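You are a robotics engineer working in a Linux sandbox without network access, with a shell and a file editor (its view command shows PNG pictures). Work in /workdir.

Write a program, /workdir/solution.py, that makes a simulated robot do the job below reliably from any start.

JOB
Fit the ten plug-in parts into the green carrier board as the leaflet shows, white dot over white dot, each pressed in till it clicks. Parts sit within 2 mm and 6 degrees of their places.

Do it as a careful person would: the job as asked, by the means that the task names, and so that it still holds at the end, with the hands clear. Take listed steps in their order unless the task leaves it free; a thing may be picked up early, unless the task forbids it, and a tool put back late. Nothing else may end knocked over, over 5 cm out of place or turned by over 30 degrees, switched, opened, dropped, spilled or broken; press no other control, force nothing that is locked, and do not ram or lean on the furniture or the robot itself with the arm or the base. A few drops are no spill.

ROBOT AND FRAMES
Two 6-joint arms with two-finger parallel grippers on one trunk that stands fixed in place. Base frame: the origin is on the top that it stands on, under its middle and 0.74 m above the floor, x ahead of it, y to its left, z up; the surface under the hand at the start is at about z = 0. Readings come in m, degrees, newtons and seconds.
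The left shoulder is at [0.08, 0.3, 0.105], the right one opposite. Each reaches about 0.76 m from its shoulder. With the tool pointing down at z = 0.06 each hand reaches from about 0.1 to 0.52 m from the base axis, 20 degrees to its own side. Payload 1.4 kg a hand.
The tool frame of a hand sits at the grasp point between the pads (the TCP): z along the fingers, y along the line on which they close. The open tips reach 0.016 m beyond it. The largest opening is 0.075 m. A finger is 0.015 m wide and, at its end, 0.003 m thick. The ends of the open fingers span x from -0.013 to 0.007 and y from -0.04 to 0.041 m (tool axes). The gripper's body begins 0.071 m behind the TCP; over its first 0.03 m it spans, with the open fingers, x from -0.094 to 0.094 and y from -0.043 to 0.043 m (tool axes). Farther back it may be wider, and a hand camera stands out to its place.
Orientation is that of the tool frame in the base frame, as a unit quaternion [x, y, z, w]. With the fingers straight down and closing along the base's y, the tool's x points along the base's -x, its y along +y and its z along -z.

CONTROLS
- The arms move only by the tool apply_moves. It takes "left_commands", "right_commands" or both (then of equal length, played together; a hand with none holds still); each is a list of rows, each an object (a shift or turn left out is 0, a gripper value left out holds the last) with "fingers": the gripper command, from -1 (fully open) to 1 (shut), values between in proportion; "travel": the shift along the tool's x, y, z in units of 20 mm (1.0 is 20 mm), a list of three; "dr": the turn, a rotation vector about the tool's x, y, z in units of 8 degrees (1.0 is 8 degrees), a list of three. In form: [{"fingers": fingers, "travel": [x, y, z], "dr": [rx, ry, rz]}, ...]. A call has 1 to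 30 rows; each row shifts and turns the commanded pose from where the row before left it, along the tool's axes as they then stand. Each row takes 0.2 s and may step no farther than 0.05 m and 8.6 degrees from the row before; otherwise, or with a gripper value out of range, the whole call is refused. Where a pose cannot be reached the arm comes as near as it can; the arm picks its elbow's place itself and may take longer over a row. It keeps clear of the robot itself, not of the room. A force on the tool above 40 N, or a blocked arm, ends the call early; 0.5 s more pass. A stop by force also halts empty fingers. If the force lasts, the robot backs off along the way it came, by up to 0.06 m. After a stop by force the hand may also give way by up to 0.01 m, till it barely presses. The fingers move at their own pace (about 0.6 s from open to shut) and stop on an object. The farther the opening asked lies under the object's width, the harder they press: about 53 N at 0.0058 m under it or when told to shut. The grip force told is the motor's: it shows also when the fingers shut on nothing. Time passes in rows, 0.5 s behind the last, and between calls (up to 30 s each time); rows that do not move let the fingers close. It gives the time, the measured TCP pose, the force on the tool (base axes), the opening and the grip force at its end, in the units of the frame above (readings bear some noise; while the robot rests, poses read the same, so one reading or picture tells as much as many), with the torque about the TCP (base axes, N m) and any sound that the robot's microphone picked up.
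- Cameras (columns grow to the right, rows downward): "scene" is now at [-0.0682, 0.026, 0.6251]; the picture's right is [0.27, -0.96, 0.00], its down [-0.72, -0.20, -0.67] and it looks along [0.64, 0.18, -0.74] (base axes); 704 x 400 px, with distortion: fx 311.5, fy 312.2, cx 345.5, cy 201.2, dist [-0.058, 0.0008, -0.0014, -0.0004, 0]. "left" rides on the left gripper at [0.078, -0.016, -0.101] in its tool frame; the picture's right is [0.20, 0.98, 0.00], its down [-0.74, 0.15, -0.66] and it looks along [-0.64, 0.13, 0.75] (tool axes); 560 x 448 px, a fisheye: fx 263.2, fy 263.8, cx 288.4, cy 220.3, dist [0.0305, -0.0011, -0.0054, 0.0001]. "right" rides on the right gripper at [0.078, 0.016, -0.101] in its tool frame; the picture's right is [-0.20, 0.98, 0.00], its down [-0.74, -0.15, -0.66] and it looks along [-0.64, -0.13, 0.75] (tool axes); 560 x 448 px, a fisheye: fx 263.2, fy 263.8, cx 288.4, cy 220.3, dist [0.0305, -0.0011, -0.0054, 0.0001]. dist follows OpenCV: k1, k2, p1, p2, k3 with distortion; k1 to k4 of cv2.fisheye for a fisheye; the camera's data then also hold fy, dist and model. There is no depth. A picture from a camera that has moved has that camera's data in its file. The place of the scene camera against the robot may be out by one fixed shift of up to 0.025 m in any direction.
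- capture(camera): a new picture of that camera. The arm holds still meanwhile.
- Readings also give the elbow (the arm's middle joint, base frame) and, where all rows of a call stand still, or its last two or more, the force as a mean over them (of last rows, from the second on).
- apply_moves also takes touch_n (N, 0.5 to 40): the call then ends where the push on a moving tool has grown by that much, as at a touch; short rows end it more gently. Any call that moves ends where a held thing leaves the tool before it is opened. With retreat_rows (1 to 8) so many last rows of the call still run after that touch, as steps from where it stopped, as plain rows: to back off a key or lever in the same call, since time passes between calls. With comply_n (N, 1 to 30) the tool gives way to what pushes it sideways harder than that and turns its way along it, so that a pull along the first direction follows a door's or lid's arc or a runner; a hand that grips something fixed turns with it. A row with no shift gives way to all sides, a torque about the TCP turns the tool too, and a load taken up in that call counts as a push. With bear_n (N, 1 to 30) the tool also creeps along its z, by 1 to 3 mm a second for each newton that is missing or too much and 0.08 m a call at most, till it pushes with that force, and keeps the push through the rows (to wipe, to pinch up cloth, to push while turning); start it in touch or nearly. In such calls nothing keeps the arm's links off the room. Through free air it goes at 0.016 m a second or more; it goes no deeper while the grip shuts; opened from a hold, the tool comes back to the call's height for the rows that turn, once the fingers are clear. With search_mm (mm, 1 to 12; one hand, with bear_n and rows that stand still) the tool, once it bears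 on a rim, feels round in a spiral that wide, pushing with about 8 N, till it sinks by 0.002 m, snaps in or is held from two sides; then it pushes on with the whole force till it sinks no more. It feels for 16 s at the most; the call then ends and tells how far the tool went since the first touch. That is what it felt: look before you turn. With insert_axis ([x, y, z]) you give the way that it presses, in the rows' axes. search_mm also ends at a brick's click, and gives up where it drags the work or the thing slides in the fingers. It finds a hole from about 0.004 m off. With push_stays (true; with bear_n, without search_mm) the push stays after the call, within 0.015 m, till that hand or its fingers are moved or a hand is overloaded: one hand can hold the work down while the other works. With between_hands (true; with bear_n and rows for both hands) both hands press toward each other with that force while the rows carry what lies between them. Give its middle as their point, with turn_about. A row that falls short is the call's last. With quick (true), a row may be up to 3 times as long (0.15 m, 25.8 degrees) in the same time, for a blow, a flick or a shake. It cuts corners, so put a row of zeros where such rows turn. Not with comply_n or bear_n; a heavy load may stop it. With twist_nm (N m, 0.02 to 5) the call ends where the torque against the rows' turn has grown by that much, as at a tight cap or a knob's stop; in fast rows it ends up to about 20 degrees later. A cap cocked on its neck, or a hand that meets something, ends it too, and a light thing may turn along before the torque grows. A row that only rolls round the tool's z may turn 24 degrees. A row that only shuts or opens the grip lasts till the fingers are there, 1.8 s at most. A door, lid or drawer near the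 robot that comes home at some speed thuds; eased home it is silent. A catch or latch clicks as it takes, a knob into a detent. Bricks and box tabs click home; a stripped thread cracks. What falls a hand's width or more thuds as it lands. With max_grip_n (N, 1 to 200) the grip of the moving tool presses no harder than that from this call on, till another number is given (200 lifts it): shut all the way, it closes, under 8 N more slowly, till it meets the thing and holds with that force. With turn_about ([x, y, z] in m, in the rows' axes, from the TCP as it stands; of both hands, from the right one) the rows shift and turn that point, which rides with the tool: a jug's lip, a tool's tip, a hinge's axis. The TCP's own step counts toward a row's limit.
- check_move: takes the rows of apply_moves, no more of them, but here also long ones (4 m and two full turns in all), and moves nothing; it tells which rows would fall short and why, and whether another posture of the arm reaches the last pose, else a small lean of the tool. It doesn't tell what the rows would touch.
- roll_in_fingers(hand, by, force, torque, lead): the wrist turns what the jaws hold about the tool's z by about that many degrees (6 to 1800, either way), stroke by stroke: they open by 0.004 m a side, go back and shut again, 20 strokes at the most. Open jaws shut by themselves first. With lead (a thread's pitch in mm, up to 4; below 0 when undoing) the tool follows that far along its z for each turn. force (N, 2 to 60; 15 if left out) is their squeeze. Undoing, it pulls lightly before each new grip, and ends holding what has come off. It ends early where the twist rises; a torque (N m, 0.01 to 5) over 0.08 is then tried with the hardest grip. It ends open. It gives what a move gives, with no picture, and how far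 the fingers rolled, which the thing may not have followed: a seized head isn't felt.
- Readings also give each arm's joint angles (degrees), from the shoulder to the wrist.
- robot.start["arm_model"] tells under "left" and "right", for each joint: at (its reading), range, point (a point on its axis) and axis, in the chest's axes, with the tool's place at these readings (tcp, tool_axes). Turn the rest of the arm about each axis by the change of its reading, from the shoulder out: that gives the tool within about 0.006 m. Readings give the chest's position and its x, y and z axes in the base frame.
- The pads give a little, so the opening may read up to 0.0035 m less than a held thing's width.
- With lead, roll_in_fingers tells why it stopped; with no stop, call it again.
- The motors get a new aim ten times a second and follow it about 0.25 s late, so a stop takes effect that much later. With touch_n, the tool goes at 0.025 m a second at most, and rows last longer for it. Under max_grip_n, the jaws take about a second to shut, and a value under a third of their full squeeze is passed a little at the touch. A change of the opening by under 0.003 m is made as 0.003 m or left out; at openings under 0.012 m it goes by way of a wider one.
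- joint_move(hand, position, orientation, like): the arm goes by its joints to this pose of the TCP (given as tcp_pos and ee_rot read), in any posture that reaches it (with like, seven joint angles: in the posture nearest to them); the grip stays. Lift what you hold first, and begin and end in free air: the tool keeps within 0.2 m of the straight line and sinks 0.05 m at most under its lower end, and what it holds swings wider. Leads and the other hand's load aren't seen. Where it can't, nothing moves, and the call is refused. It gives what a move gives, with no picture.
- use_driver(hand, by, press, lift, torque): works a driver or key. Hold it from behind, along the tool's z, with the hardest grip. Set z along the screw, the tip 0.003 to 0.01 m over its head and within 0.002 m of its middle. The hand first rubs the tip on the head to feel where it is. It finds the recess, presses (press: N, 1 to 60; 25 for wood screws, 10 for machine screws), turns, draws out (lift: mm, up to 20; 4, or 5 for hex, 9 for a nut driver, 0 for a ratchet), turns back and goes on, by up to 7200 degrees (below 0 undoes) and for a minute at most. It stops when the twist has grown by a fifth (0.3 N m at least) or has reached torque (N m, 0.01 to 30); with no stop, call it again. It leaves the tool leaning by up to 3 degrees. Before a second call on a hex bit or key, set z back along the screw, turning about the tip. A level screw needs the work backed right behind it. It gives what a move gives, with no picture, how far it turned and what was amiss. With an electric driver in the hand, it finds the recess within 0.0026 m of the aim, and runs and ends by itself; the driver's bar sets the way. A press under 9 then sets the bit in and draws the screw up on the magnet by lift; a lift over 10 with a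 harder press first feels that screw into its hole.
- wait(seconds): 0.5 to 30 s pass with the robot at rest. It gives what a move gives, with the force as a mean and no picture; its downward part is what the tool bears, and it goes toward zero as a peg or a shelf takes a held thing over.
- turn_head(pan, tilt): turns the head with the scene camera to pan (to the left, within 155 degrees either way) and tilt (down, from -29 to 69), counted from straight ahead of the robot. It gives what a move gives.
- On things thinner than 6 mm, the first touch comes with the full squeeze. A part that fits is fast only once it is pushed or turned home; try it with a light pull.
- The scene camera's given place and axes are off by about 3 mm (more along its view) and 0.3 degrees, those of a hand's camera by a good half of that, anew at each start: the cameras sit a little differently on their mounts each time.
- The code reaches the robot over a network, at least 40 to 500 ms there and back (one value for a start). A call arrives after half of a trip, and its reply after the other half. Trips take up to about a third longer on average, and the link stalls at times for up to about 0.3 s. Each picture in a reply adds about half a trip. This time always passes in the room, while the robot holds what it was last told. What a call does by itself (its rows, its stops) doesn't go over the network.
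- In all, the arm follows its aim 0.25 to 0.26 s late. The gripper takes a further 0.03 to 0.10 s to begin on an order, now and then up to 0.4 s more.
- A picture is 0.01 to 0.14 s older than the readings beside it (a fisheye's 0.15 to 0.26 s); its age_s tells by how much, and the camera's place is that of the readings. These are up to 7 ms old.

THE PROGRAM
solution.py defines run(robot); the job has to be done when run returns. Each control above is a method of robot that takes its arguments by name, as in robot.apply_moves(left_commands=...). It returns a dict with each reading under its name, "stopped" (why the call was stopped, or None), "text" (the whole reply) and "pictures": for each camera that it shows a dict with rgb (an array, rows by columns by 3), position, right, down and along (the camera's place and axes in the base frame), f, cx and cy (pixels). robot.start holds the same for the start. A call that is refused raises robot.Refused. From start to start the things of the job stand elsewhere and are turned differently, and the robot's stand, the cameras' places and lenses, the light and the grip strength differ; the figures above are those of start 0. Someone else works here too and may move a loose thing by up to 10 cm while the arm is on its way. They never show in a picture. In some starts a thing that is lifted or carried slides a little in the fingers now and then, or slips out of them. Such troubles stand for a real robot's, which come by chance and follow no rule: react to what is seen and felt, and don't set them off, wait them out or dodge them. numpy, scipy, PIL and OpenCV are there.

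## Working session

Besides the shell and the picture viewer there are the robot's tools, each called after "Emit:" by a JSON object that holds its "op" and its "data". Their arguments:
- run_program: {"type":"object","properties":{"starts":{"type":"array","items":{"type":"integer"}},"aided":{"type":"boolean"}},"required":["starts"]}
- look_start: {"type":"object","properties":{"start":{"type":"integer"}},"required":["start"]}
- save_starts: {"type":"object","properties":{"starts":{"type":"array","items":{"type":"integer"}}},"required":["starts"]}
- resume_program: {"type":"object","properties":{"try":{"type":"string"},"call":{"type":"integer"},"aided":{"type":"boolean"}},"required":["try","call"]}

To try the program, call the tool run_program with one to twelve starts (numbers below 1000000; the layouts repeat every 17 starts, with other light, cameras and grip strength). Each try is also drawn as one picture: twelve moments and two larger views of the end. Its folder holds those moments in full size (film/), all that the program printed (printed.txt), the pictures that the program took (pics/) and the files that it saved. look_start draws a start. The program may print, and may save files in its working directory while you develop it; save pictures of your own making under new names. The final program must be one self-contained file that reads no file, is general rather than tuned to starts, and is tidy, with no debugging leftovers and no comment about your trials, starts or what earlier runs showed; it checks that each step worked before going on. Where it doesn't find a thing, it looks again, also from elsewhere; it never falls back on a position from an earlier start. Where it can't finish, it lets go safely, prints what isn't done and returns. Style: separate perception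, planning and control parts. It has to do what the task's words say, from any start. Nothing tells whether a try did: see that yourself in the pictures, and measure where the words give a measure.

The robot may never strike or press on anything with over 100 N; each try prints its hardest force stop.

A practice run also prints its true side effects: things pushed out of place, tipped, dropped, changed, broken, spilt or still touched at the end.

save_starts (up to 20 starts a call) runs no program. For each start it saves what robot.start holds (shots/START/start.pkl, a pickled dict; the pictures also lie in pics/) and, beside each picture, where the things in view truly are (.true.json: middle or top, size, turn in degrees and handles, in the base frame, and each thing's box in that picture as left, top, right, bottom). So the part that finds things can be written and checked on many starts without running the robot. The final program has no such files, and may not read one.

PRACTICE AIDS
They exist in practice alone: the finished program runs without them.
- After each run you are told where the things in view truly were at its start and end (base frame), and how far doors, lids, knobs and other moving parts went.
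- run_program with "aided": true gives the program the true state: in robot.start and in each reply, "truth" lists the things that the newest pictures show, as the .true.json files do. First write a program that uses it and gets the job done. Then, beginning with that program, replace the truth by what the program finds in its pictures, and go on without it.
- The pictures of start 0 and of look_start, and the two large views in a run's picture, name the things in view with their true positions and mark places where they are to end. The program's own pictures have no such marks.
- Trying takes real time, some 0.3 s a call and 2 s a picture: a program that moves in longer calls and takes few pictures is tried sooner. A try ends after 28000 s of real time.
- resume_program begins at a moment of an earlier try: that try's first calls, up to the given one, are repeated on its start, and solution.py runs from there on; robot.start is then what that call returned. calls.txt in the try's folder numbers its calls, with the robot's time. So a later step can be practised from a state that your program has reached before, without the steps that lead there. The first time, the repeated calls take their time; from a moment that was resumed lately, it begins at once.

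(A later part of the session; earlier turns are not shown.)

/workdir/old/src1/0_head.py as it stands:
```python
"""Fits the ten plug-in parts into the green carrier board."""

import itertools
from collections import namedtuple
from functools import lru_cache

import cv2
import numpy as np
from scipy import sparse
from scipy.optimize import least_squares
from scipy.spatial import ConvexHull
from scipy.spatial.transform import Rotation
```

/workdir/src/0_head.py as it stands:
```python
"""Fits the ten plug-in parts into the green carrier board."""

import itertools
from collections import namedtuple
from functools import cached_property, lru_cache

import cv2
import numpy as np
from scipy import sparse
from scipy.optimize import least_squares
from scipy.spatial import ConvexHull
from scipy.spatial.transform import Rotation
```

```bash
cd /workdir; wc -l src/*.py dev/debug.py; cat build.py; cat src/0_head.py src/a_geometry.py src/a_kinematics.py
```

```text
   14 src/0_head.py
   74 src/a_geometry.py
   77 src/a_kinematics.py
   77 src/b_solids.py
  171 src/b_things.py
  254 src/c_render.py
  191 src/d_views.py
  147 src/d_z_finding.py
  128 src/e_room.py
  206 src/e_z_plans.py
  134 src/f_control.py
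  356 src/g_job.py
   70 dev/debug.py
 1899 total
import glob, re, sys
parts=[open(f).read().strip('\n') for f in sorted(glob.glob('/workdir/src/*.py'))]
text='\n\n\n'.join(parts)+'\n'
if sys.argv[1]=='dev': text='import os; os.environ.setdefault("OPENBLAS_NUM_THREADS","1")\n'+text+open('/workdir/dev/debug.py').read()
else: text=''.join(l for l in text.splitlines(True) if not l.rstrip().endswith('# DEBUG')).replace("except Setback as setback:","except Setback:")
open('/workdir/solution.py' if len(sys.argv)<3 else sys.argv[2],'w').write(text)
compile(text,'solution','exec'); print(len(text.splitlines()),'lines')
"""Fits the ten plug-in parts into the green carrier board."""

import itertools
import re
from collections import namedtuple
from contextlib import suppress
from functools import cached_property, lru_cache

import cv2
import numpy as np
from scipy import sparse
from scipy.optimize import least_squares
from scipy.spatial import ConvexHull
from scipy.spatial.transform import Rotation
# =============================================================================
# GEOMETRY
# =============================================================================

rad, deg, inv, norm = np.radians, np.degrees, np.linalg.inv, np.linalg.norm
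MM = 0.001
X, Y, Z = range(3)
UP = np.array([0.0, 0.0, 1.0])


def frame(rotation=np.eye(3), at=(0, 0, 0)):
    pose = np.eye(4)
    pose[:3, :3], pose[:3, 3] = rotation, at
    return pose


def shift(x, y, z):
    return frame(at=(x, y, z))


def spin(axis, angle, at=(0, 0, 0)):
    """A frame turned about one of the axes; many frames for many angles."""
    pose = np.zeros(np.shape(angle) + (4, 4))
    i, j = (axis + 1) % 3, (axis + 2) % 3
    pose[..., axis, axis] = pose[..., 3, 3] = 1
    pose[..., i, i] = pose[..., j, j] = np.cos(angle)
    pose[..., j, i], pose[..., i, j], pose[..., :3, 3] = np.sin(angle), -np.sin(angle), at
    return pose


def place_of(pose):
    return pose[..., :3, 3]


def carry(pose, points):
    """Points taken from a frame into its parent; one set of them for each of many frames."""
    offset = place_of(pose) if pose.ndim == 2 else place_of(pose)[..., None, :]
    return np.asarray(points, float) @ np.swapaxes(pose[..., :3, :3], -1, -2) + offset


def nudge(pose, twist):
    """The pose after a shift and a turn in its own axes."""
    return pose @ frame(cv2.Rodrigues(np.asarray(twist[3:], float))[0], twist[:3])


def twist_between(a, b):
    step = inv(a) @ b
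    return np.concatenate([place_of(step), Rotation.from_matrix(step[..., :3, :3]).as_rotvec()], -1)


def blend(a, b, share):
    return nudge(a, twist_between(a, b) * share)


def gap_between(a, b):
    """The distance and the angle between two poses."""
    twist = twist_between(a, b)
    return norm(twist[:3]), norm(twist[3:])


def raised(pose, height):
    return shift(0, 0, height) @ pose


def heading(pose):
    return np.arctan2(pose[1, 0], pose[0, 0])


def unit(vector):
    return np.asarray(vector, float) / norm(vector)


def span(a, b, spacing):
    return np.linspace(a, b, 2 + int(norm(np.subtract(a, b)) / spacing))
# =============================================================================
# MODELS: the arms
# =============================================================================

SIDES = {"left": -1, "right": 1}
JOINT_LIMITS = rad([[-148, 173], [-88, 118], [2, 175], [-88, 88], [2, 178], [-118, 118]])
UPPER_ARM, FOREARM, ELBOW_BEND = 0.264, np.hypot(0.06, 0.245), np.arctan2(0.06, 0.245)
WRIST_TO_TCP = np.array([0.044, 0.0, 0.1663])
TIP = 0.0163              # how far the fingertips reach beyond the TCP
FULL_OPENING = 0.075


def tool_at(at, yaw, pitch=0.0):
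    """Fingers down, the camera on the side away from yaw; a pitch above 0 lowers the camera."""
    return spin(Z, yaw, at) @ spin(Y, np.pi - pitch)


def pitch_of(tool):
    return np.arctan2(-tool[..., Z, X], -tool[..., Z, Z])


class Arm:
    """One arm's kinematics. 'Read' poses are those that the robot reckons, 'true' ones are calibrated."""

    def __init__(self, name):
        self.name, self.side = name, SIDES[name]
        self.foot = np.array([0.06, -0.3 * self.side, 0.105])
        right = unit([-self.side * 0.203, 0.979, 0])
        along = unit(np.cross(right, np.cross([-0.643, -self.side * 0.133, 0.754], right)))
        self.mount = frame(np.array([right, np.cross(along, right), along]).T, (0.078, self.side * 0.016, -0.101))
        self.joint_errors, self.tool_error = np.zeros(6), np.eye(4)

    def links(self, joints):
        """The frames of the shoulder, the elbow, the two wrist joints and the tool."""
        q = np.moveaxis(joints, -1, 0)
        shoulder = spin(Z, self.side * q[0], self.foot) @ spin(Y, q[1], (0.02, 0, 0))
        elbow = shoulder @ spin(Y, q[2], (0, 0, UPPER_ARM))
        wrist = elbow @ spin(Y, q[3], (-0.06, 0, 0.245))
        roll = wrist @ spin(X, self.side * (q[4] - np.pi / 2), (0, 0, 0.074)) @ spin(Z, self.side * q[5])
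        return shoulder, elbow, wrist, roll, roll @ shift(*WRIST_TO_TCP)

    def read_pose(self, joints):
        return self.links(joints)[-1]

    def true_pose(self, joints):
        return self.read_pose(joints + self.joint_errors) @ self.tool_error

    def read_joints(self, pose):
        """The joint angles for a read pose, whatever their limits; NaN where it is too far."""
        x, y, z = np.moveaxis(place_of(pose) - pose[..., :3, :3] @ WRIST_TO_TCP - self.foot, -1, 0)
        yaw = np.arctan2(y, x)
        turn = spin(Z, -yaw) @ pose
        pitch = np.arctan2(turn[..., X, Z], turn[..., Z, Z]) % (2 * np.pi)
        out, up = np.hypot(x, y) - 0.02 - 0.074 * np.sin(pitch), z - 0.074 * np.cos(pitch)
        cosine = (out ** 2 + up ** 2 - UPPER_ARM ** 2 - FOREARM ** 2) / (2 * UPPER_ARM * FOREARM)
        bend = np.arccos(np.where(np.abs(cosine) < 0.97, cosine, np.nan))
        shoulder = np.arctan2(out, up) - np.arctan2(FOREARM * np.sin(bend), UPPER_ARM + FOREARM * cosine)
        return np.stack([self.side * yaw, shoulder, bend + ELBOW_BEND, pitch - shoulder - bend - ELBOW_BEND,
                         np.pi / 2 - self.side * np.arcsin(np.clip(turn[..., Y, Z], -1, 1)),
                         self.side * np.arctan2(turn[..., Y, X], turn[..., Y, Y])], -1)

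    def joints_for(self, pose):
        """The joint readings at which the tool truly has this pose."""
        return self.read_joints(pose @ inv(self.tool_error)) - self.joint_errors

    def posture(self, swing, reach, height, roll=0.0):
        """Joint angles with the fingers about down, at some reach from the arm's foot."""
        joints = self.read_joints(tool_at((self.foot[X] + reach, self.foot[Y], height), 0))
        return within_limits(joints + (swing, 0, 0, 0, 0, roll))


def limit_margin(joints):
    return np.nan_to_num(np.minimum(joints - JOINT_LIMITS[:, 0], JOINT_LIMITS[:, 1] - joints).min(-1), nan=-1.0)


def within_limits(joints, margin=rad(2)):
    return np.clip(joints, JOINT_LIMITS[:, 0] + margin, JOINT_LIMITS[:, 1] - margin)
```

```bash
cd /workdir; cat src/b_solids.py src/b_things.py
```

```text
# =============================================================================
# MODELS: the shapes of the board, the parts and the fingers (sizes in mm)
# =============================================================================

class Solid:
    """A convex body given by its planes, perhaps with a convex hollow that is open at the top."""

    def __init__(self, planes, faces, low, high):
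        self.planes, self.faces = np.asarray(planes, float), np.asarray(faces, np.int16)
        self.low, self.high = np.asarray(low, float), np.asarray(high, float)
        self.hollow = None


class Model:
    """Solids whose faces have an expected colour, relative to that of the table."""

    def __init__(self):
        self.solids, self.tags, self._colours = [], {}, []

    def _face(self, tag, colour):
        if tag not in self.tags:
            self.tags[tag] = len(self._colours)
            self._colours.append(colour)
        return self.tags[tag]

    def _prism(self, name, material, normals, offsets, sides, z, low, high):
        top, side = (np.array(c) for c in MATERIALS[material])
        planes = [(*n, 0, d * MM) for n, d in zip(normals, offsets)] + [(0, 0, 1, z[1] * MM), (0, 0, -1, -z[0] * MM)]
        if z[1] - z[0] < 0.3:
            faces = [self._face((name, material, "top"), top)] * len(planes)
        else:
            faces = [self._face((name, material, s), side) for s in sides]
            faces += [self._face((name, material, "top"), top), self._face((name, material, "foot"), side)]
        return Solid(planes, faces, np.r_[low, z[0]] * MM, np.r_[high, z[1]] * MM)

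    def _block(self, name, material, at, size, z):
        low, high = np.subtract(at, np.divide(size, 2)), np.add(at, np.divide(size, 2))
        return self._prism(name, material, [(1, 0), (-1, 0), (0, 1), (0, -1)],
                           [high[0], -low[0], high[1], -low[1]], ["+x", "-x", "+y", "-y"], z, low, high)

    def _disc(self, name, material, at, radius, z):
        count = 20 if radius > 4 else 10
        angles = np.arange(count) * 2 * np.pi / count
        normals = np.c_[np.cos(angles), np.sin(angles)]
        offsets = normals @ at + radius * (1 - 1.6 / count ** 2)
        sides = [i * 4 // count for i in range(count)]
        return self._prism(name, material, normals, offsets, sides, z, np.subtract(at, radius), np.add(at, radius))

    def _shape(self, name, material, at, size, z):
        return (self._block if np.ndim(size) else self._disc)(name, material, at, size, z)

    def add(self, name, material, at, size, z):
        """A block (size: length and width) or an upright cylinder (size: radius) between two heights."""
        self.solids.append(self._shape(name, material, at, size, z))
        return self

    def hollow(self, name, lining, floor, at, size, bottom):
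        """Hollows out the last solid from its top down to the given height."""
        outer = self.solids[-1]
        outer.hollow = self._shape(name, lining, at, size, (bottom, outer.high[2] / MM + 0.01))
        outer.hollow.faces[-1] = self._face((name, floor, "floor"), np.array(MATERIALS[floor][0]))

    def add_hull(self, name, material, corners):
        corners = np.asarray(corners, float) * MM
        planes = np.unique(ConvexHull(corners).equations.round(7), axis=0) * (1, 1, 1, -1)
        faces = [self._face((name, material, int(np.argmax(np.r_[p[:3], -p[:3]]))), np.array(MATERIALS[material][1]))
                 for p in planes]
        self.solids.append(Solid(planes, faces, corners.min(0), corners.max(0)))
        return self

    def done(self):
        grid = np.array(list(itertools.product((0, 0.25, 0.5, 0.75, 1), (0, 0.25, 0.5, 0.75, 1), (0, 1))))
        self.probes = np.array([s.low + grid * (s.high - s.low) for s in self.solids])
        self.colours = np.array(self._colours, np.float32)
        self.low, self.high = self.probes.min((0, 1)), self.probes.max((0, 1))
        self.middle, self.outline = (self.low + self.high) / 2, self.low + grid * (self.high - self.low)
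        return self
# Colours of a material's upward and sideways faces, as multiples of the table's colour.
MATERIALS = {
    "green": ((0.22, 0.62, 0.42), (0.15, 0.40, 0.28)),
    "grey": ((0.62, 0.70, 0.95), (0.40, 0.45, 0.60)),
    "white": ((1.20, 1.33, 1.65), (0.75, 0.82, 0.98)),
    "print": ((0.75, 1.00, 1.10), (0.75, 1.00, 1.10)),
    "lining": ((0.50, 0.55, 0.65), (0.50, 0.55, 0.65)),
    "dark": ((0.15, 0.17, 0.20), (0.13, 0.14, 0.16)),
    "black": ((0.25, 0.28, 0.36), (0.15, 0.17, 0.21)),
    "red": ((0.92, 0.25, 0.30), (0.60, 0.15, 0.18)),
    "blue": ((0.32, 0.62, 1.35), (0.12, 0.25, 0.65)),
    "navy": ((0.18, 0.40, 1.10), (0.10, 0.22, 0.60)),
    "purple": ((0.65, 0.32, 1.10), (0.40, 0.18, 0.70)),
    "yellow": ((1.15, 1.05, 0.20), (0.75, 0.65, 0.10)),
    "orange": ((1.25, 0.72, 0.25), (0.85, 0.45, 0.14)),
    "teal": ((0.25, 0.95, 1.00), (0.12, 0.55, 0.55)),
    "metal": ((0.90, 1.00, 1.25), (0.65, 0.70, 0.82)),
    "copper": ((0.70, 0.35, 0.18), (0.55, 0.26, 0.12)),
    "finger": ((0.30, 0.33, 0.42), (0.27, 0.30, 0.38)),
}

BOARD_HEIGHT = 0.018      # top of the green board over the table
SOCKET_HEIGHT = 5.7
SOCKET_WALL = 2.2

# Plug-in modules: length and width. Each has a long header at -x, a short one and the dot at +x.
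MODULES = {"driver": (28, 24), "regulator": (34, 22), "processor": (56, 26), "sensor": (22, 18), "radio": (38, 20)}

# The board's places in the order of the leaflet: part, middle, field colour, label width.
# The board's x runs to the right along its rows, its y from the buzzer's row to the drivers'.
Place = namedtuple("Place", "kind at colour label")
PLACES = [Place(*place) for place in (
    ("driver", (-71.8, 44.8), "red", 24), ("driver", (-25.8, 44.8), "red", 24), ("driver", (20.1, 44.8), "red", 24),
    ("regulator", (69.0, 44.8), "blue", 31),
    ("processor", (-57.9, -1.0), "black", 32),
    ("sensor", (8.15, -1.0), "purple", 20.5),
    ("radio", (64.1, -1.0), "yellow", 16),
    ("relay", (-58.0, -44.95), "orange", 17), ("fuse", (0.1, -44.95), "teal", 13), ("buzzer", (58.1, -44.95), "black", 21))]


def seat_on_board(place):
    return shift(*np.multiply(PLACES[place].at, MM), 0)


@lru_cache(None)
def board_model():
    model = Model()
    model.add("plate", "grey", (0, 0), (237, 170.5), (-BOARD_HEIGHT / MM, -11))
    model.add("board", "green", (0, 0), (203.7, 141), (-1.6, 0))

    def socket(name, at, size, floor):
        model.add(name, "white", at, np.add(size, SOCKET_WALL * (1 + np.ndim(size))), (0, SOCKET_HEIGHT))
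        model.hollow(name, "lining", floor, at, size, 0.3)

    for index, (kind, (x, y), colour, label) in enumerate(PLACES):
        if kind in MODULES:
            length, width = MODULES[kind]
            field, end = (length + 8.8, width + 8.8), length / 2 - 2.5
            socket((index, "long"), (x - end, y), (5.3, width + 0.25), "dark")
            socket((index, "short"), (x + end, y + 3), (5.3, width - 5.75), "dark")
            model.add((index, "dot"), "white", (x + end, y - width / 2 + 1.27), 2.43, (0, 0.1))
        else:
            field, size = {"relay": ((29, 23), (20.2, 14.2)), "fuse": ((29, 18), (20.2, 9.2)),
                           "buzzer": ((27, 27), 9.3)}[kind]
            socket(index, (x, y), size, colour)
        model.add("outline", "white", (x, y), np.add(field, 1), (0, 0.03))
        model.add(index, colour, (x, y), field, (0, 0.06))
        model.add("label", "print", (x, y - field[1] / 2 - 3.4), (label, 3.7), (0, 0.03))
    return model.done()


# ---- The parts. Each has its origin under the middle of its plug, and the board's axes once it is seated.

HEADER_HEIGHT, PCB_TOP = 7.2, 8.8
PLUGS = {"relay": (24, 18, 25), "fuse": (22, 10, 20), "buzzer": (18, 18, 17)}
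PCB_COLOURS = {"driver": "red", "regulator": "navy", "processor": "black", "sensor": "purple", "radio": "yellow"}

# What stands on each module: material, middle, size or radius, height over the PCB.
COMPONENTS = {
    "driver": [("metal", (0, 0), (15.1, 15.1), 1.6)] + [("metal", (3.4 * i, 0), (1.55, 15.1), 11.8) for i in range(-2, 3)],
    "regulator": [("black", (-4.7, 0.5), (11.2, 11.2), 7.7), ("metal", (5.9, 4.8), 3.7, 10.7),
                  ("metal", (5.9, -4.7), 3.7, 10.7)],
    "processor": [("metal", (-2.4, 0.2), (22.2, 17.7), 3.2), ("metal", (16.4, -9), (8, 6.5), 3.7),
                  ("black", (16, 4.4), (7.3, 6.4), 1.2)],
    "sensor": [("white", (0, 0), (9.5, 13.6), 8.8)],
    "radio": [("metal", (-3.9, 0.5), (14, 14.8), 3), ("copper", (9.8, 1.8), 2.5, 11)],
}


@lru_cache(None)
def part_model(kind):
    model = Model()
    if kind == "buzzer":
        return model.add("body", "black", (0, 0), 9, (0, 17)).add("hole", "metal", (0, 0), 1.4, (17, 17.1)).done()
    if kind in PLUGS:
        length, width, height = PLUGS[kind]
        plug, body, size = ("black", "orange", (19.7, 13.8)) if kind == "relay" else ("teal", "teal", (19.8, 8.6))
        return model.add("plug", plug, (0, 0), size, (0, 7)).add("body", body, (0, 0), (length, width), (7, height)).done()
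    length, width = MODULES[kind]
    model.add("long", "black", (2.5 - length / 2, 0), (5, width - 0.4), (0, HEADER_HEIGHT))
    model.add("short", "black", (length / 2 - 2.5, 3), (5, width - 6.4), (0, HEADER_HEIGHT))
    model.add("pcb", PCB_COLOURS[kind], (0, 0), (length, width), (HEADER_HEIGHT, PCB_TOP))
    model.add("dot", "white", (length / 2 - 3, 3 - width / 2), 2.5, (PCB_TOP, PCB_TOP + 0.15))
    for index, (material, at, size, height) in enumerate(COMPONENTS[kind]):
        model.add(index if kind != "driver" else index > 0, material, at, size, (PCB_TOP, PCB_TOP + height))
    if kind == "sensor":
        top = PCB_TOP + COMPONENTS[kind][0][3]
        model.add("arrow", "dark", (0, -1.8), (2, 6), (top, top + 0.1))
        model.add_hull("arrow", "dark", [(x, y, z) for x, y in ((-3.3, 0.5), (3.3, 0.5), (0, 5.5)) for z in (top, top + 0.1)])
    return model.done()


# How many ways round a part fits its socket.
SYMMETRY = {**dict.fromkeys(MODULES, 1), "relay": 2, "fuse": 2, "buzzer": 12}

# Grips from above: the direction of closing, width, height of the fingertips, whether they leave the socket free.
TOP_GRIPS = {
    "driver": [(0, 15.1, 11.5, True), (90, 15.1, 11.5, True)],
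    "sensor": [(0, 9.5, 10.8, True), (90, 13.6, 10.8, True)],
    "regulator": [(0, 34, 3.5, False), (90, 22, 4.5, True)],
    "processor": [(0, 56, 3.5, False), (90, 26, 4, True)],
    "radio": [(0, 38, 3.5, False), (90, 20, 4, True)],
    "relay": [(0, 24, 13, True), (90, 18, 13, True)],
    "fuse": [(0, 22, 10, True), (90, 10, 10, True)],
    "buzzer": [(angle, 18, 9, True) for angle in range(0, 180, 30)],
}

# Grips for a part that lies: the axis of closing, width, where the pads go.
SIDE_GRIPS = {
    **{kind: [(X, length, (0, 1, 5.5)), (Y, width, (0, 0, 7))] for kind, (length, width) in MODULES.items()},
    "relay": [(X, 24, (0, 0, 15)), (Y, 18, (0, 0, 15)), (Z, 25, (0, 0, 12.5))],
    "fuse": [(X, 22, (0, 0, 13)), (Y, 10, (0, 0, 13)), (Z, 20, (0, 0, 10))],
    "buzzer": [(X, 18, (0, 0, 8.5)), (Y, 18, (0, 0, 8.5)), (Z, 17, (0, 0, 8.5))],
}


@lru_cache(None)
def resting_faces(kind):
    """The poses of a part that stands, lies on a side, stands on an end or is upside down, over the origin."""
    model, faces = part_model(kind), []
    for turn in [np.eye(4), *spin(X, rad([90, -90])), *spin(Y, rad([90, -90])), spin(X, np.pi)]:
        middle, corners = carry(turn, model.middle), carry(turn, model.outline)
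        faces.append(shift(-middle[X], -middle[Y], -corners[:, Z].min()) @ turn)
    return faces


# ---- The gripper, in the tool's frame. A finger's sections: z, back, inner and outer front, inner and outer face.

FINGER_SECTIONS = [(15.7, -4.5, 5.0, 7.1, 0.17, 2.15), (-11.3, -31.9, 12.4, 6.3, 0.7, 7.6), (-50, -56, 20.5, 7, 4.6, 24)]
FINGER_ROOT = [(-26, -42, 14, 6, 3, 13), (-48, -60, 20, 11, 3, 27), (-75, -70, 22, 20, 2, 27)]


def add_fingers(model, sections, opening):
    rings = [[(back, inner, z), (back, outer, z), (front, inner, z), (corner, outer, z)]
             for z, back, front, corner, inner, outer in sections]
    for side in (-1, 1):
        for upper, lower in zip(rings, rings[1:]):
            model.add_hull(side, "finger", (np.array(upper + lower) + (0, opening / 2, 0)) * (1, side, 1))
    return model


@lru_cache(64)
def finger_model(opening):
    return add_fingers(Model(), FINGER_SECTIONS, opening).done()


@lru_cache(64)
def gripper_bulk(opening):
    """A generous shape round the gripper behind its fingertips."""
    model = add_fingers(Model(), FINGER_ROOT, opening)
    return model.add("body", "finger", (-36, 0), (116, 100), (-200, -63)).done()
```

```bash
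cd /workdir; cat src/c_render.py src/d_views.py
```

```text
# =============================================================================
# PERCEPTION: pictures, drawing the models, fitting them
# =============================================================================

FISHEYE_EDGE = rad(59)    # beyond this angle a hand's picture goes dark
LENS_BLUR = 1.0           # pixels
PIXELS_PER_SAMPLE = 12    # neighbouring pixels that together tell as much as one free sample


class Picture:
    """One camera picture with its lens model."""

    _ray_tables = {}

    def __init__(self, data):
        self.rgb = np.asarray(data["rgb"], np.float32) / 255
        self.focal = np.array([data["f"], data.get("fy", data["f"])])
        self.centre = np.array([data["cx"], data["cy"]])
        self.dist = np.asarray(data.get("dist", np.zeros(5)), float)
        self.fisheye = data.get("model") == "fisheye"
        u, _, v = np.linalg.svd(np.array([data["right"], data["down"], data["along"]]).T)
        self.given = frame(u @ v, data["position"])
        self.size = self.rgb.shape[1], self.rgb.shape[0]
        self.valid = np.ones(self.rgb.shape[:2], bool)
        if self.fisheye:
            self.valid = self.ray_table(1)[..., 2] > np.cos(FISHEYE_EDGE)

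    def project(self, points):
        """Pixels of points that are given in the camera's frame."""
        k = self.dist
        if self.fisheye:
            radius = np.hypot(points[..., 0], points[..., 1]) + 1e-12
            angle = np.minimum(np.arctan2(radius, points[..., 2]), 1.6)
            gain = angle * np.polyval([k[3], k[2], k[1], k[0], 1], angle ** 2) / radius
            flat = points[..., :2] * gain[..., None]
        else:
            flat = np.clip(points[..., :2] / np.maximum(points[..., 2:], 1e-3), -1.6, 1.6)
            flat = flat + self._distortion(flat)
        return flat * self.focal + self.centre

    def _distortion(self, flat):
        k, x, y = self.dist, flat[..., 0], flat[..., 1]
        r2 = x * x + y * y
        radial = r2 * (k[0] + r2 * (k[1] + r2 * k[4]))
        return np.stack([x * radial + 2 * k[2] * x * y + k[3] * (r2 + 2 * x * x),
                         y * radial + 2 * k[3] * x * y + k[2] * (r2 + 2 * y * y)], -1)

    def rays(self, pixels):
        """Unit rays through pixels, in the camera's frame."""
        k, seen = self.dist, (np.asarray(pixels, float) - self.centre) / self.focal
        if self.fisheye:
            angle = radius = norm(seen, axis=-1, keepdims=True) + 1e-12
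            for _ in range(5):
                angle = radius / np.polyval([k[3], k[2], k[1], k[0], 1], angle ** 2)
            return np.concatenate([seen * np.sin(angle) / radius, np.cos(angle)], -1)
        flat = seen
        for _ in range(8):
            flat = seen - self._distortion(flat)
        ray = np.concatenate([flat, np.ones_like(flat[..., :1])], -1)
        return ray / norm(ray, axis=-1, keepdims=True)

    def ray_table(self, fine):
        """Rays for the whole picture, fine x fine of them to a pixel."""
        key = (fine, self.size, *self.focal, *self.centre, *self.dist)
        if key not in self._ray_tables:
            axes = [(np.arange(n * fine) + 0.5) / fine - 0.5 for n in self.size]
            rows = [self.rays(np.stack([axes[0], np.full_like(axes[0], y)], -1)) for y in axes[1]]
            self._ray_tables[key] = np.array(rows, np.float32)
        return self._ray_tables[key]

    def window(self, points, margin):
        """The pixel box (left, top, right, bottom) round some points."""
        pixels = self.project(points)
        low = np.clip(np.floor(pixels.min(0)) - margin, 0, self.size)
        high = np.clip(np.ceil(pixels.max(0)) + margin + 1, 0, self.size)
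        return tuple(int(v) for v in (*low, *high))

    def pixel_jacobian(self, points):
        step = 1e-5
        return np.stack([self.project(points + step * axis) - self.project(points - step * axis)
                         for axis in np.eye(3)], -1) / (2 * step)


def blur(image, sigma):
    return cv2.GaussianBlur(image, (0, 0), sigma, borderType=cv2.BORDER_REPLICATE) if sigma else image


def grow(mask, pixels):
    kernel = cv2.getStructuringElement(cv2.MORPH_ELLIPSE, (2 * pixels + 1,) * 2)
    return cv2.dilate(mask.astype(np.uint8), kernel) > 0


def sample(image, pixels):
    pixels = pixels.astype(np.float32)
    return cv2.remap(image, pixels[:, :1], pixels[:, 1:], cv2.INTER_LINEAR,
                     borderMode=cv2.BORDER_REPLICATE)[:, 0]


def extreme(values, rows, pick, better):
    """Per pixel, the least or greatest of some planes' values, and that plane."""
    best, plane = values[rows[0]], np.full(values.shape[1:], rows[0], np.int16)
    for row in rows[1:]:
        plane[better(values[row], best)] = row
        best = pick(best, values[row])
    return best, plane


def cut(planes, camera, rays):
    """Inverse distances at which rays enter and leave a convex body, with the planes met."""
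    slack = planes[:, 3] - planes[:, :3] @ camera[:3, 3]
    slack[np.abs(slack) < 1e-7] = 1e-7
    slopes = (planes[:, :3] @ camera[:3, :3] / slack[:, None]).astype(np.float32)
    values = (slopes @ rays.reshape(-1, 3).T).reshape(len(planes), *rays.shape[:2])
    front, back = np.flatnonzero(slack < 0), np.flatnonzero(slack > 0)
    if not len(front):
        nothing = np.zeros(rays.shape[:2], np.float32)
        return nothing, nothing.astype(np.int16), nothing, values
    enter, plane = extreme(values, front, np.minimum, np.less)
    leave = np.maximum(values[back].max(0), 0) if len(back) else np.zeros_like(enter)
    return enter, plane, leave, (values, back)


class Drawing:
    """Models ray-cast into a window of a picture: which face each ray meets, and how near."""

    def __init__(self, picture, items, window, fine=2):
        self.picture, self.window, self.fine = picture, window, fine
        left, top, right, bottom = window
        self.pixels = np.s_[top:bottom, left:right]
        rays = picture.ray_table(fine)[top * fine:bottom * fine, left * fine:right * fine]
        self.face = np.zeros(rays.shape[:2], np.int16)
        self.nearness = np.zeros(rays.shape[:2], np.float32)
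        self.owner = np.concatenate([[-1]] + [np.full(len(m.colours), i) for i, (m, _) in enumerate(items)])
        self.expected = np.vstack([[1, 1, 1]] + [model.colours for model, _ in items]).astype(np.float32)
        first = 1
        for model, pose in items:
            self._draw(model, pose, rays, first)
            first += len(model.colours)

    def _draw(self, model, pose, rays, first):
        camera = inv(pose)
        probes = self.picture.project(carry(pose, model.probes)) - self.window[:2]
        limit = rays.shape[1], rays.shape[0]
        low, high = probes.min(1), probes.max(1)
        margin = 1.5 + 0.02 * (high - low).max(1, keepdims=True)
        low = np.clip((low - margin) * self.fine, 0, limit).astype(int)
        high = np.clip((high + margin + 1) * self.fine, 0, limit).astype(int)
        for solid, (x0, y0), (x1, y1) in zip(model.solids, low, high):
            if x1 <= x0 or y1 <= y0:
                continue
            area = np.s_[y0:y1, x0:x1]
            enter, plane, leave, _ = cut(solid.planes, camera, rays[area])
            hit, face = enter > leave, solid.faces[plane]
            if solid.hollow is not None and hit.any():
                mouth, _, wall, (values, back) = cut(solid.hollow.planes, camera, rays[area])
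                inside = (mouth >= enter) & (wall < enter)
                plane = extreme(values, back, np.maximum, np.greater)[1]
                enter = np.where(inside, wall, enter)
                face = np.where(inside, solid.hollow.faces[plane], face)
            hit &= enter > self.nearness[area]
            np.copyto(self.nearness[area], enter, where=hit)
            np.copyto(self.face[area], face + np.int16(first), where=hit)

    def shrink(self, image):
        left, top, right, bottom = self.window
        return cv2.resize(image, (right - left, bottom - top), interpolation=cv2.INTER_AREA)

    def paint(self, colours, sigma):
        return blur(self.shrink(np.take(colours, self.face, axis=0)), sigma)

    def cover(self, item):
        """The share of each pixel that shows one of the items."""
        return self.shrink(np.take((self.owner == item).astype(np.float32), self.face))

    def shares(self):
        """A sparse matrix: the share of each pixel that each face covers."""
        height, width = (n // self.fine for n in self.face.shape)
        faces = self.face.reshape(height, self.fine, width, self.fine).transpose(0, 2, 1, 3).ravel()
        count = self.fine ** 2
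        return sparse.csr_matrix((np.full(len(faces), 1 / count, np.float32), faces.astype(np.int32),
                                  np.arange(0, len(faces) + 1, count)), (height * width, len(self.owner)))

    def seen_colours(self, usable, start, trust):
        """The colour of each face as the picture shows it; small faces stay near their start colour."""
        shares, image = self.shares(), self.picture.rgb[self.pixels]
        weight = usable.astype(np.float32)
        area = (shares.T @ weight.ravel())[:, None]
        colours = start.copy()
        for _ in range(4):
            drawn = blur((shares @ colours).reshape(image.shape), LENS_BLUR)
            error = blur((image - drawn) * weight[..., None], LENS_BLUR)
            colours += (shares.T @ error.reshape(-1, 3) + trust * (start - colours)) / (area + trust)
        return np.clip(colours, 0, 1)

    def nearest_surface(self, reach):
        """For each pixel, the distance to the nearest surface within reach, and the item it belongs to."""
        middle = np.s_[self.fine // 2::self.fine, self.fine // 2::self.fine]
        nearness, owner = self.nearness[middle], self.owner[self.face[middle]]
        kernel = cv2.getStructuringElement(cv2.MORPH_ELLIPSE, (2 * reach + 1,) * 2)
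        best, whose = np.zeros_like(nearness), np.full(owner.shape, -1)
        for item in np.unique(owner[owner >= 0]):
            near = cv2.dilate(np.where(owner == item, nearness, 0).astype(np.float32), kernel)
            whose[near > best] = item
            best = np.maximum(best, near)
        return 1 / np.maximum(best, 1e-3), whose


def band_pass(image, usable, sigma):
    """An image smoothed by sigma and freed from slow changes of light."""
    weight = usable.astype(np.float32)[..., None].repeat(3, -1)
    smooth = [blur(image * weight, s) / (blur(weight, s) + 1e-4) for s in (sigma, 2.5 + 2 * sigma)]
    return smooth[0] - 0.85 * smooth[1]


class Match:
    """A drawing set against the picture, to pull one of its items into place."""

    def __init__(self, drawing, item, pose, colours, usable, sigma, most=5000):
        picture = self.picture = drawing.picture
        self.corner = np.array(drawing.window[:2])
        self.seen = band_pass(picture.rgb[drawing.pixels], usable, sigma)
        self.drawn = band_pass(drawing.paint(colours, LENS_BLUR), usable, sigma)
        slope = np.stack([cv2.Scharr(self.drawn, cv2.CV_32F, *d) / 32 for d in ((1, 0), (0, 1))], -1)
        reach = int(round(1.5 + sigma))
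        distance, whose = drawing.nearest_surface(reach)
        strength = np.sqrt((slope ** 2).sum((2, 3))) * ((whose == item) & ~grow(~usable, reach - 1))
        rows, cols = np.nonzero(strength > max(0.06 * strength.max(), 1e-3))
        keep = np.s_[::len(rows) // most + 1]
        rows, cols = self.at = rows[keep], cols[keep]
        self.count = len(rows)
        points = picture.ray_table(1)[drawing.pixels][rows, cols] * distance[rows, cols, None]
        self.points = carry(inv(pose), points)
        self.template = self.drawn[rows, cols]
        along = slope[rows, cols] @ (picture.pixel_jacobian(points.astype(float)) @ pose[:3, :3])
        self.jacobian = np.concatenate([along, np.cross(self.points[:, None], along)], -1)

    def residual(self, pose):
        return sample(self.seen, self.picture.project(carry(pose, self.points)) - self.corner) - self.template

    def normal_equations(self, pose):
        """The information matrix and the pull on the item's twist."""
        error = self.residual(pose)
        size = (error ** 2).sum(1)
        scale = max(np.median(size), 1e-4)
        weight = 1 / (scale + size / 3) / PIXELS_PER_SAMPLE
        weighted = (self.jacobian * weight[:, None, None]).reshape(-1, 6)
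        return weighted.T @ self.jacobian.reshape(-1, 6), -weighted.T @ error.ravel()

    def agreement(self, pose):
        """The correlation of drawn and seen, 1 at best."""
        drawn = self.template - self.template.mean(0)
        seen = self.residual(pose) + self.template
        seen -= seen.mean(0)
        return float((drawn * seen).sum() / (norm(drawn) * norm(seen) + 1e-9))
Fit = namedtuple("Fit", "pose agreement information")
NO_FIT = Fit(None, 0.0, None)


def belief(pose, axes, shifts_mm, turns_deg):
    """The information matrix for a pose's twist, from its spreads along and about some axes."""
    turn = np.kron(np.eye(2), axes[:3, :3].T @ pose[:3, :3])
    return turn.T @ np.diag(np.r_[np.multiply(shifts_mm, MM), rad(turns_deg)] ** -2.0) @ turn


class View:
    """A picture with the place of its camera, the pixels that may be used and what is known to stand in it."""

    def __init__(self, picture, camera, usable, props=()):
        self.picture, self.camera, self.usable, self.props = picture, camera, usable, list(props)
        self._grounds = {}
        self.light = self._table_colour()

    def _meet(self, rays, height):
        rays = rays @ self.camera[:3, :3].T
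        return place_of(self.camera) + rays * (height - self.camera[Z, 3]) / np.minimum(rays[..., Z:], -1e-3)

    def point_at(self, pixel, height):
        return self._meet(self.picture.rays(pixel), height)

    def ground(self, height=0.0, step=1):
        """For each pixel, the point of a level plane that it shows."""
        if (height, step) not in self._grounds:
            self._grounds[height, step] = self._meet(self.picture.ray_table(1)[::step, ::step], height)
        return self._grounds[height, step]

    def _table_colour(self):
        """The commonest light, warm colour in the work area."""
        chosen = self.usable[::3, ::3] & in_work_area(self.ground(step=3))
        colours = self.picture.rgb[::3, ::3][chosen if chosen.sum() > 200 else self.usable[::3, ::3]]
        warmth = np.log((colours[:, :2] + 0.02) / (colours[:, 1:] + 0.02))
        warm = (np.abs(warmth - (0.12, 0.22)) < (0.17, 0.16)).all(1) & (colours[:, 1] > 0.2)
        return np.median(colours[warm] if warm.sum() > 50 else colours, 0)

    @cached_property
    def contrast(self):
        """For each pixel, its colour as a multiple of the table's colour round about."""
        smooth, table = blur(self.picture.rgb, 0.7) + 0.02, self.light + 0.02
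        for tint, darkest, sigma in ((0.16, 0.35, 6), (0.1, 0.7, 3)):
            weight = (table_like(smooth / table, tint, darkest) & self.usable).astype(np.float32)
            weight = cv2.erode(weight, np.ones((3, 3)))[::4, ::4, None].repeat(3, -1)
            known = blur(smooth[::4, ::4] * weight, sigma) + 1e-3 * (self.light + 0.02)
            table = cv2.resize(known / (blur(weight, sigma) + 1e-3), self.picture.size)
        return smooth / table

    @cached_property
    def bare(self):
        """Which pixels show the bare table."""
        return table_like(self.contrast, 0.13, 0.55) & self.usable

    def pixels(self, points):
        return self.picture.project(carry(inv(self.camera), points))

    def sees(self, points):
        """Which of the points fall on usable pixels."""
        local = carry(inv(self.camera), points)
        pixels = np.round(self.picture.project(local)).astype(int)
        inside = (local[..., 2] > 0.01) & ((pixels >= 0) & (pixels < self.picture.size)).all(-1)
        pixels[~inside] = 0
        return inside & self.usable[pixels[..., 1], pixels[..., 0]]

    def shows_bare(self, point, hidden):
        """Whether the table is plainly empty where a thing should be."""
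        if not self.sees(point[None])[0] or norm(point - place_of(self.camera)) > 2.2 * self.camera[Z, 3]:
            return False
        col, row = self.pixels(point).round().astype(int)
        return (self.bare & ~hidden)[max(row - 2, 0):row + 3, max(col - 2, 0):col + 3].all()

    def draw(self, model, pose, others=(), fine=2, margin=12):
        """A drawing of the model, with all else that is known, in a window round it; None if it is out of sight."""
        back = inv(self.camera)
        window = self.picture.window(carry(back @ pose, model.outline), margin)
        if min(window[2] - window[0], window[3] - window[1]) < margin + 4:
            return None
        items = [(m, back @ p) for m, p in [(model, pose), *others, *self.props]]
        return Drawing(self.picture, items, window, fine)

    def fit(self, model, pose, prior, sigmas, others=(), riders=()):
        """Pulls a model onto the picture, coarse to fine. The prior holds it to where it began; riders move with it."""
        anchor, back = pose, inv(self.camera)
        for sigma in sigmas:
            company = [*others, *((rider, pose @ place) for rider, place in riders)]
            drawing = self.draw(model, pose, company, fine=1 if sigma > 2.2 else 2 if sigma > 0.8 else 3)
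            if drawing is None:
                return NO_FIT
            usable, colours = self.usable[drawing.pixels], drawing.expected * self.light
            if sigma < 2:
                colours = drawing.seen_colours(usable, colours, 3)
            match = Match(drawing, 0, back @ pose, colours, usable, sigma)
            if match.count < 20:
                return NO_FIT
            for _ in range(12):
                information, pull = match.normal_equations(back @ pose)
                step = np.linalg.solve(information + prior, pull - prior @ twist_between(anchor, pose))
                pose = nudge(pose, step)
                if norm(step[:3]) < 0.02 * MM:
                    break
        return Fit(pose, match.agreement(back @ pose), information)


def table_like(contrast, tint, darkest):
    logs = np.log(contrast)
    return ((np.hypot(logs[..., 0] - logs[..., 1], logs[..., 2] - logs[..., 1]) < tint)
            & (contrast[..., 1] > darkest) & (contrast[..., 1] < 1.6))


def in_work_area(points):
    return (points[..., 0] > -0.02) & (points[..., 0] < 0.62) & (np.abs(points[..., 1]) < 0.7)


def hand_view(data, arm, joints, opening):
    picture, tool, opening = Picture(data), arm.true_pose(joints), round(max(opening, 0) / MM, 1)
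    bulk = Drawing(picture, [(gripper_bulk(round(opening)), inv(arm.mount))], (0, 0, *picture.size), 1)
    return View(picture, tool @ arm.mount, picture.valid & ~grow(bulk.cover(0) > 0, 3), [(finger_model(opening), tool)])


def fit_fingers(view, others):
    """Where the camera sits on the gripper, going by the fingers in its picture."""
    (model, tool), = view.props
    fit = View(view.picture, view.camera, view.usable).fit(
        model, tool, belief(tool, tool, [2] * 3, [0.03] * 3), (3, 2, 1.2, 0.8), others)
    return NO_FIT if fit.pose is None else fit._replace(pose=inv(fit.pose) @ view.camera)


def fit_board(view, guess, doubt, others=(), riders=()):
    """The board in a hand's view, if it lies within doubt (m) of the guess."""
    model, loose = board_model(), belief(guess, guess, [30] * 3, [6] * 3)
    if doubt > 0.004:
        steps = np.arange(-int(doubt / 0.014), int(doubt / 0.014) + 1) * 0.014
        best = NO_FIT
        for x, y in sorted(itertools.product(steps, steps), key=norm):
            best = max(best, view.fit(model, shift(x, y, 0) @ guess, loose, (9, 6, 4, 2.5), others, riders), key=agreement_of)
            if best.agreement > 0.75:
                break
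        guess = best.pose
    fit = NO_FIT if guess is None else view.fit(model, guess, loose, (2.5, 1.5, 1), others, riders)
    return fit if fit.agreement > 0.72 else NO_FIT


def fit_held(view, model, tool, held, others=()):
    """A held part's pose in the tool's frame; it is sought farther off if it isn't where it was."""
    def attempt(guess, spread):
        prior = belief(tool @ guess, tool, [1.5 * spread, 0.3, 1.5 * spread], [0.7, 2 * spread, 0.7])
        return view.fit(model, tool @ guess, prior, (3, 2, 1.2, 0.7), others)

    best = attempt(held, 1)
    if best.agreement < 0.8 or gap_between(best.pose, tool @ held)[0] > 0.0025:
        for x, z, pitch in itertools.product((0, -0.005, 0.005), (0, 0.004), rad([0, -15, 15])):
            slip = spin(Y, pitch, (x, 0, TIP + z)) @ shift(0, 0, -TIP)
            best = max(best, attempt(slip @ held, 3), key=agreement_of)
            if best.agreement > 0.87:
                break
    return best._replace(pose=inv(tool) @ best.pose) if best.agreement > 0.65 else NO_FIT


def agreement_of(fit):
    return fit.agreement


class Calibration:
    """Finds the board's place and the arms' joint errors together, from the hands' views of the board."""

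    def __init__(self, arms, board):
        self.arms, self.first_board, self.board = arms, board, board
        self.sightings = {arm: [] for arm in arms}
        self.state = np.zeros(3 + 12 * len(arms))
        self.spread = np.r_[0.02, 0.02, rad(0.5), np.tile(np.r_[rad([2.5] * 6), [1.0 * MM] * 3, rad([0.15] * 3)], len(arms))]

    def add(self, arm, joints, board_in_camera):
        self.sightings[arm].append((joints, inv(board_in_camera)))
        self.solve()

    def solve(self):
        self.state = least_squares(self._errors, self.state, x_scale=self.spread, loss="soft_l1", max_nfev=10).x
        self._errors(self.state)

    def _errors(self, state):
        self.board = nudge(self.first_board, np.r_[state[:2], 0, 0, 0, state[2]])
        errors = [state / self.spread]
        for arm, values in zip(self.arms, state[3:].reshape(-1, 12)):
            arm.joint_errors, arm.tool_error = values[:6], nudge(np.eye(4), values[6:])
            if self.sightings[arm]:
                joints, cameras = map(np.array, zip(*self.sightings[arm]))
                twists = twist_between(arm.true_pose(joints), self.board @ cameras @ inv(arm.mount))
                errors.append((twists / np.r_[[0.7 * MM] * 3, [rad(0.2)] * 3]).ravel())
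        return np.concatenate(errors)
```

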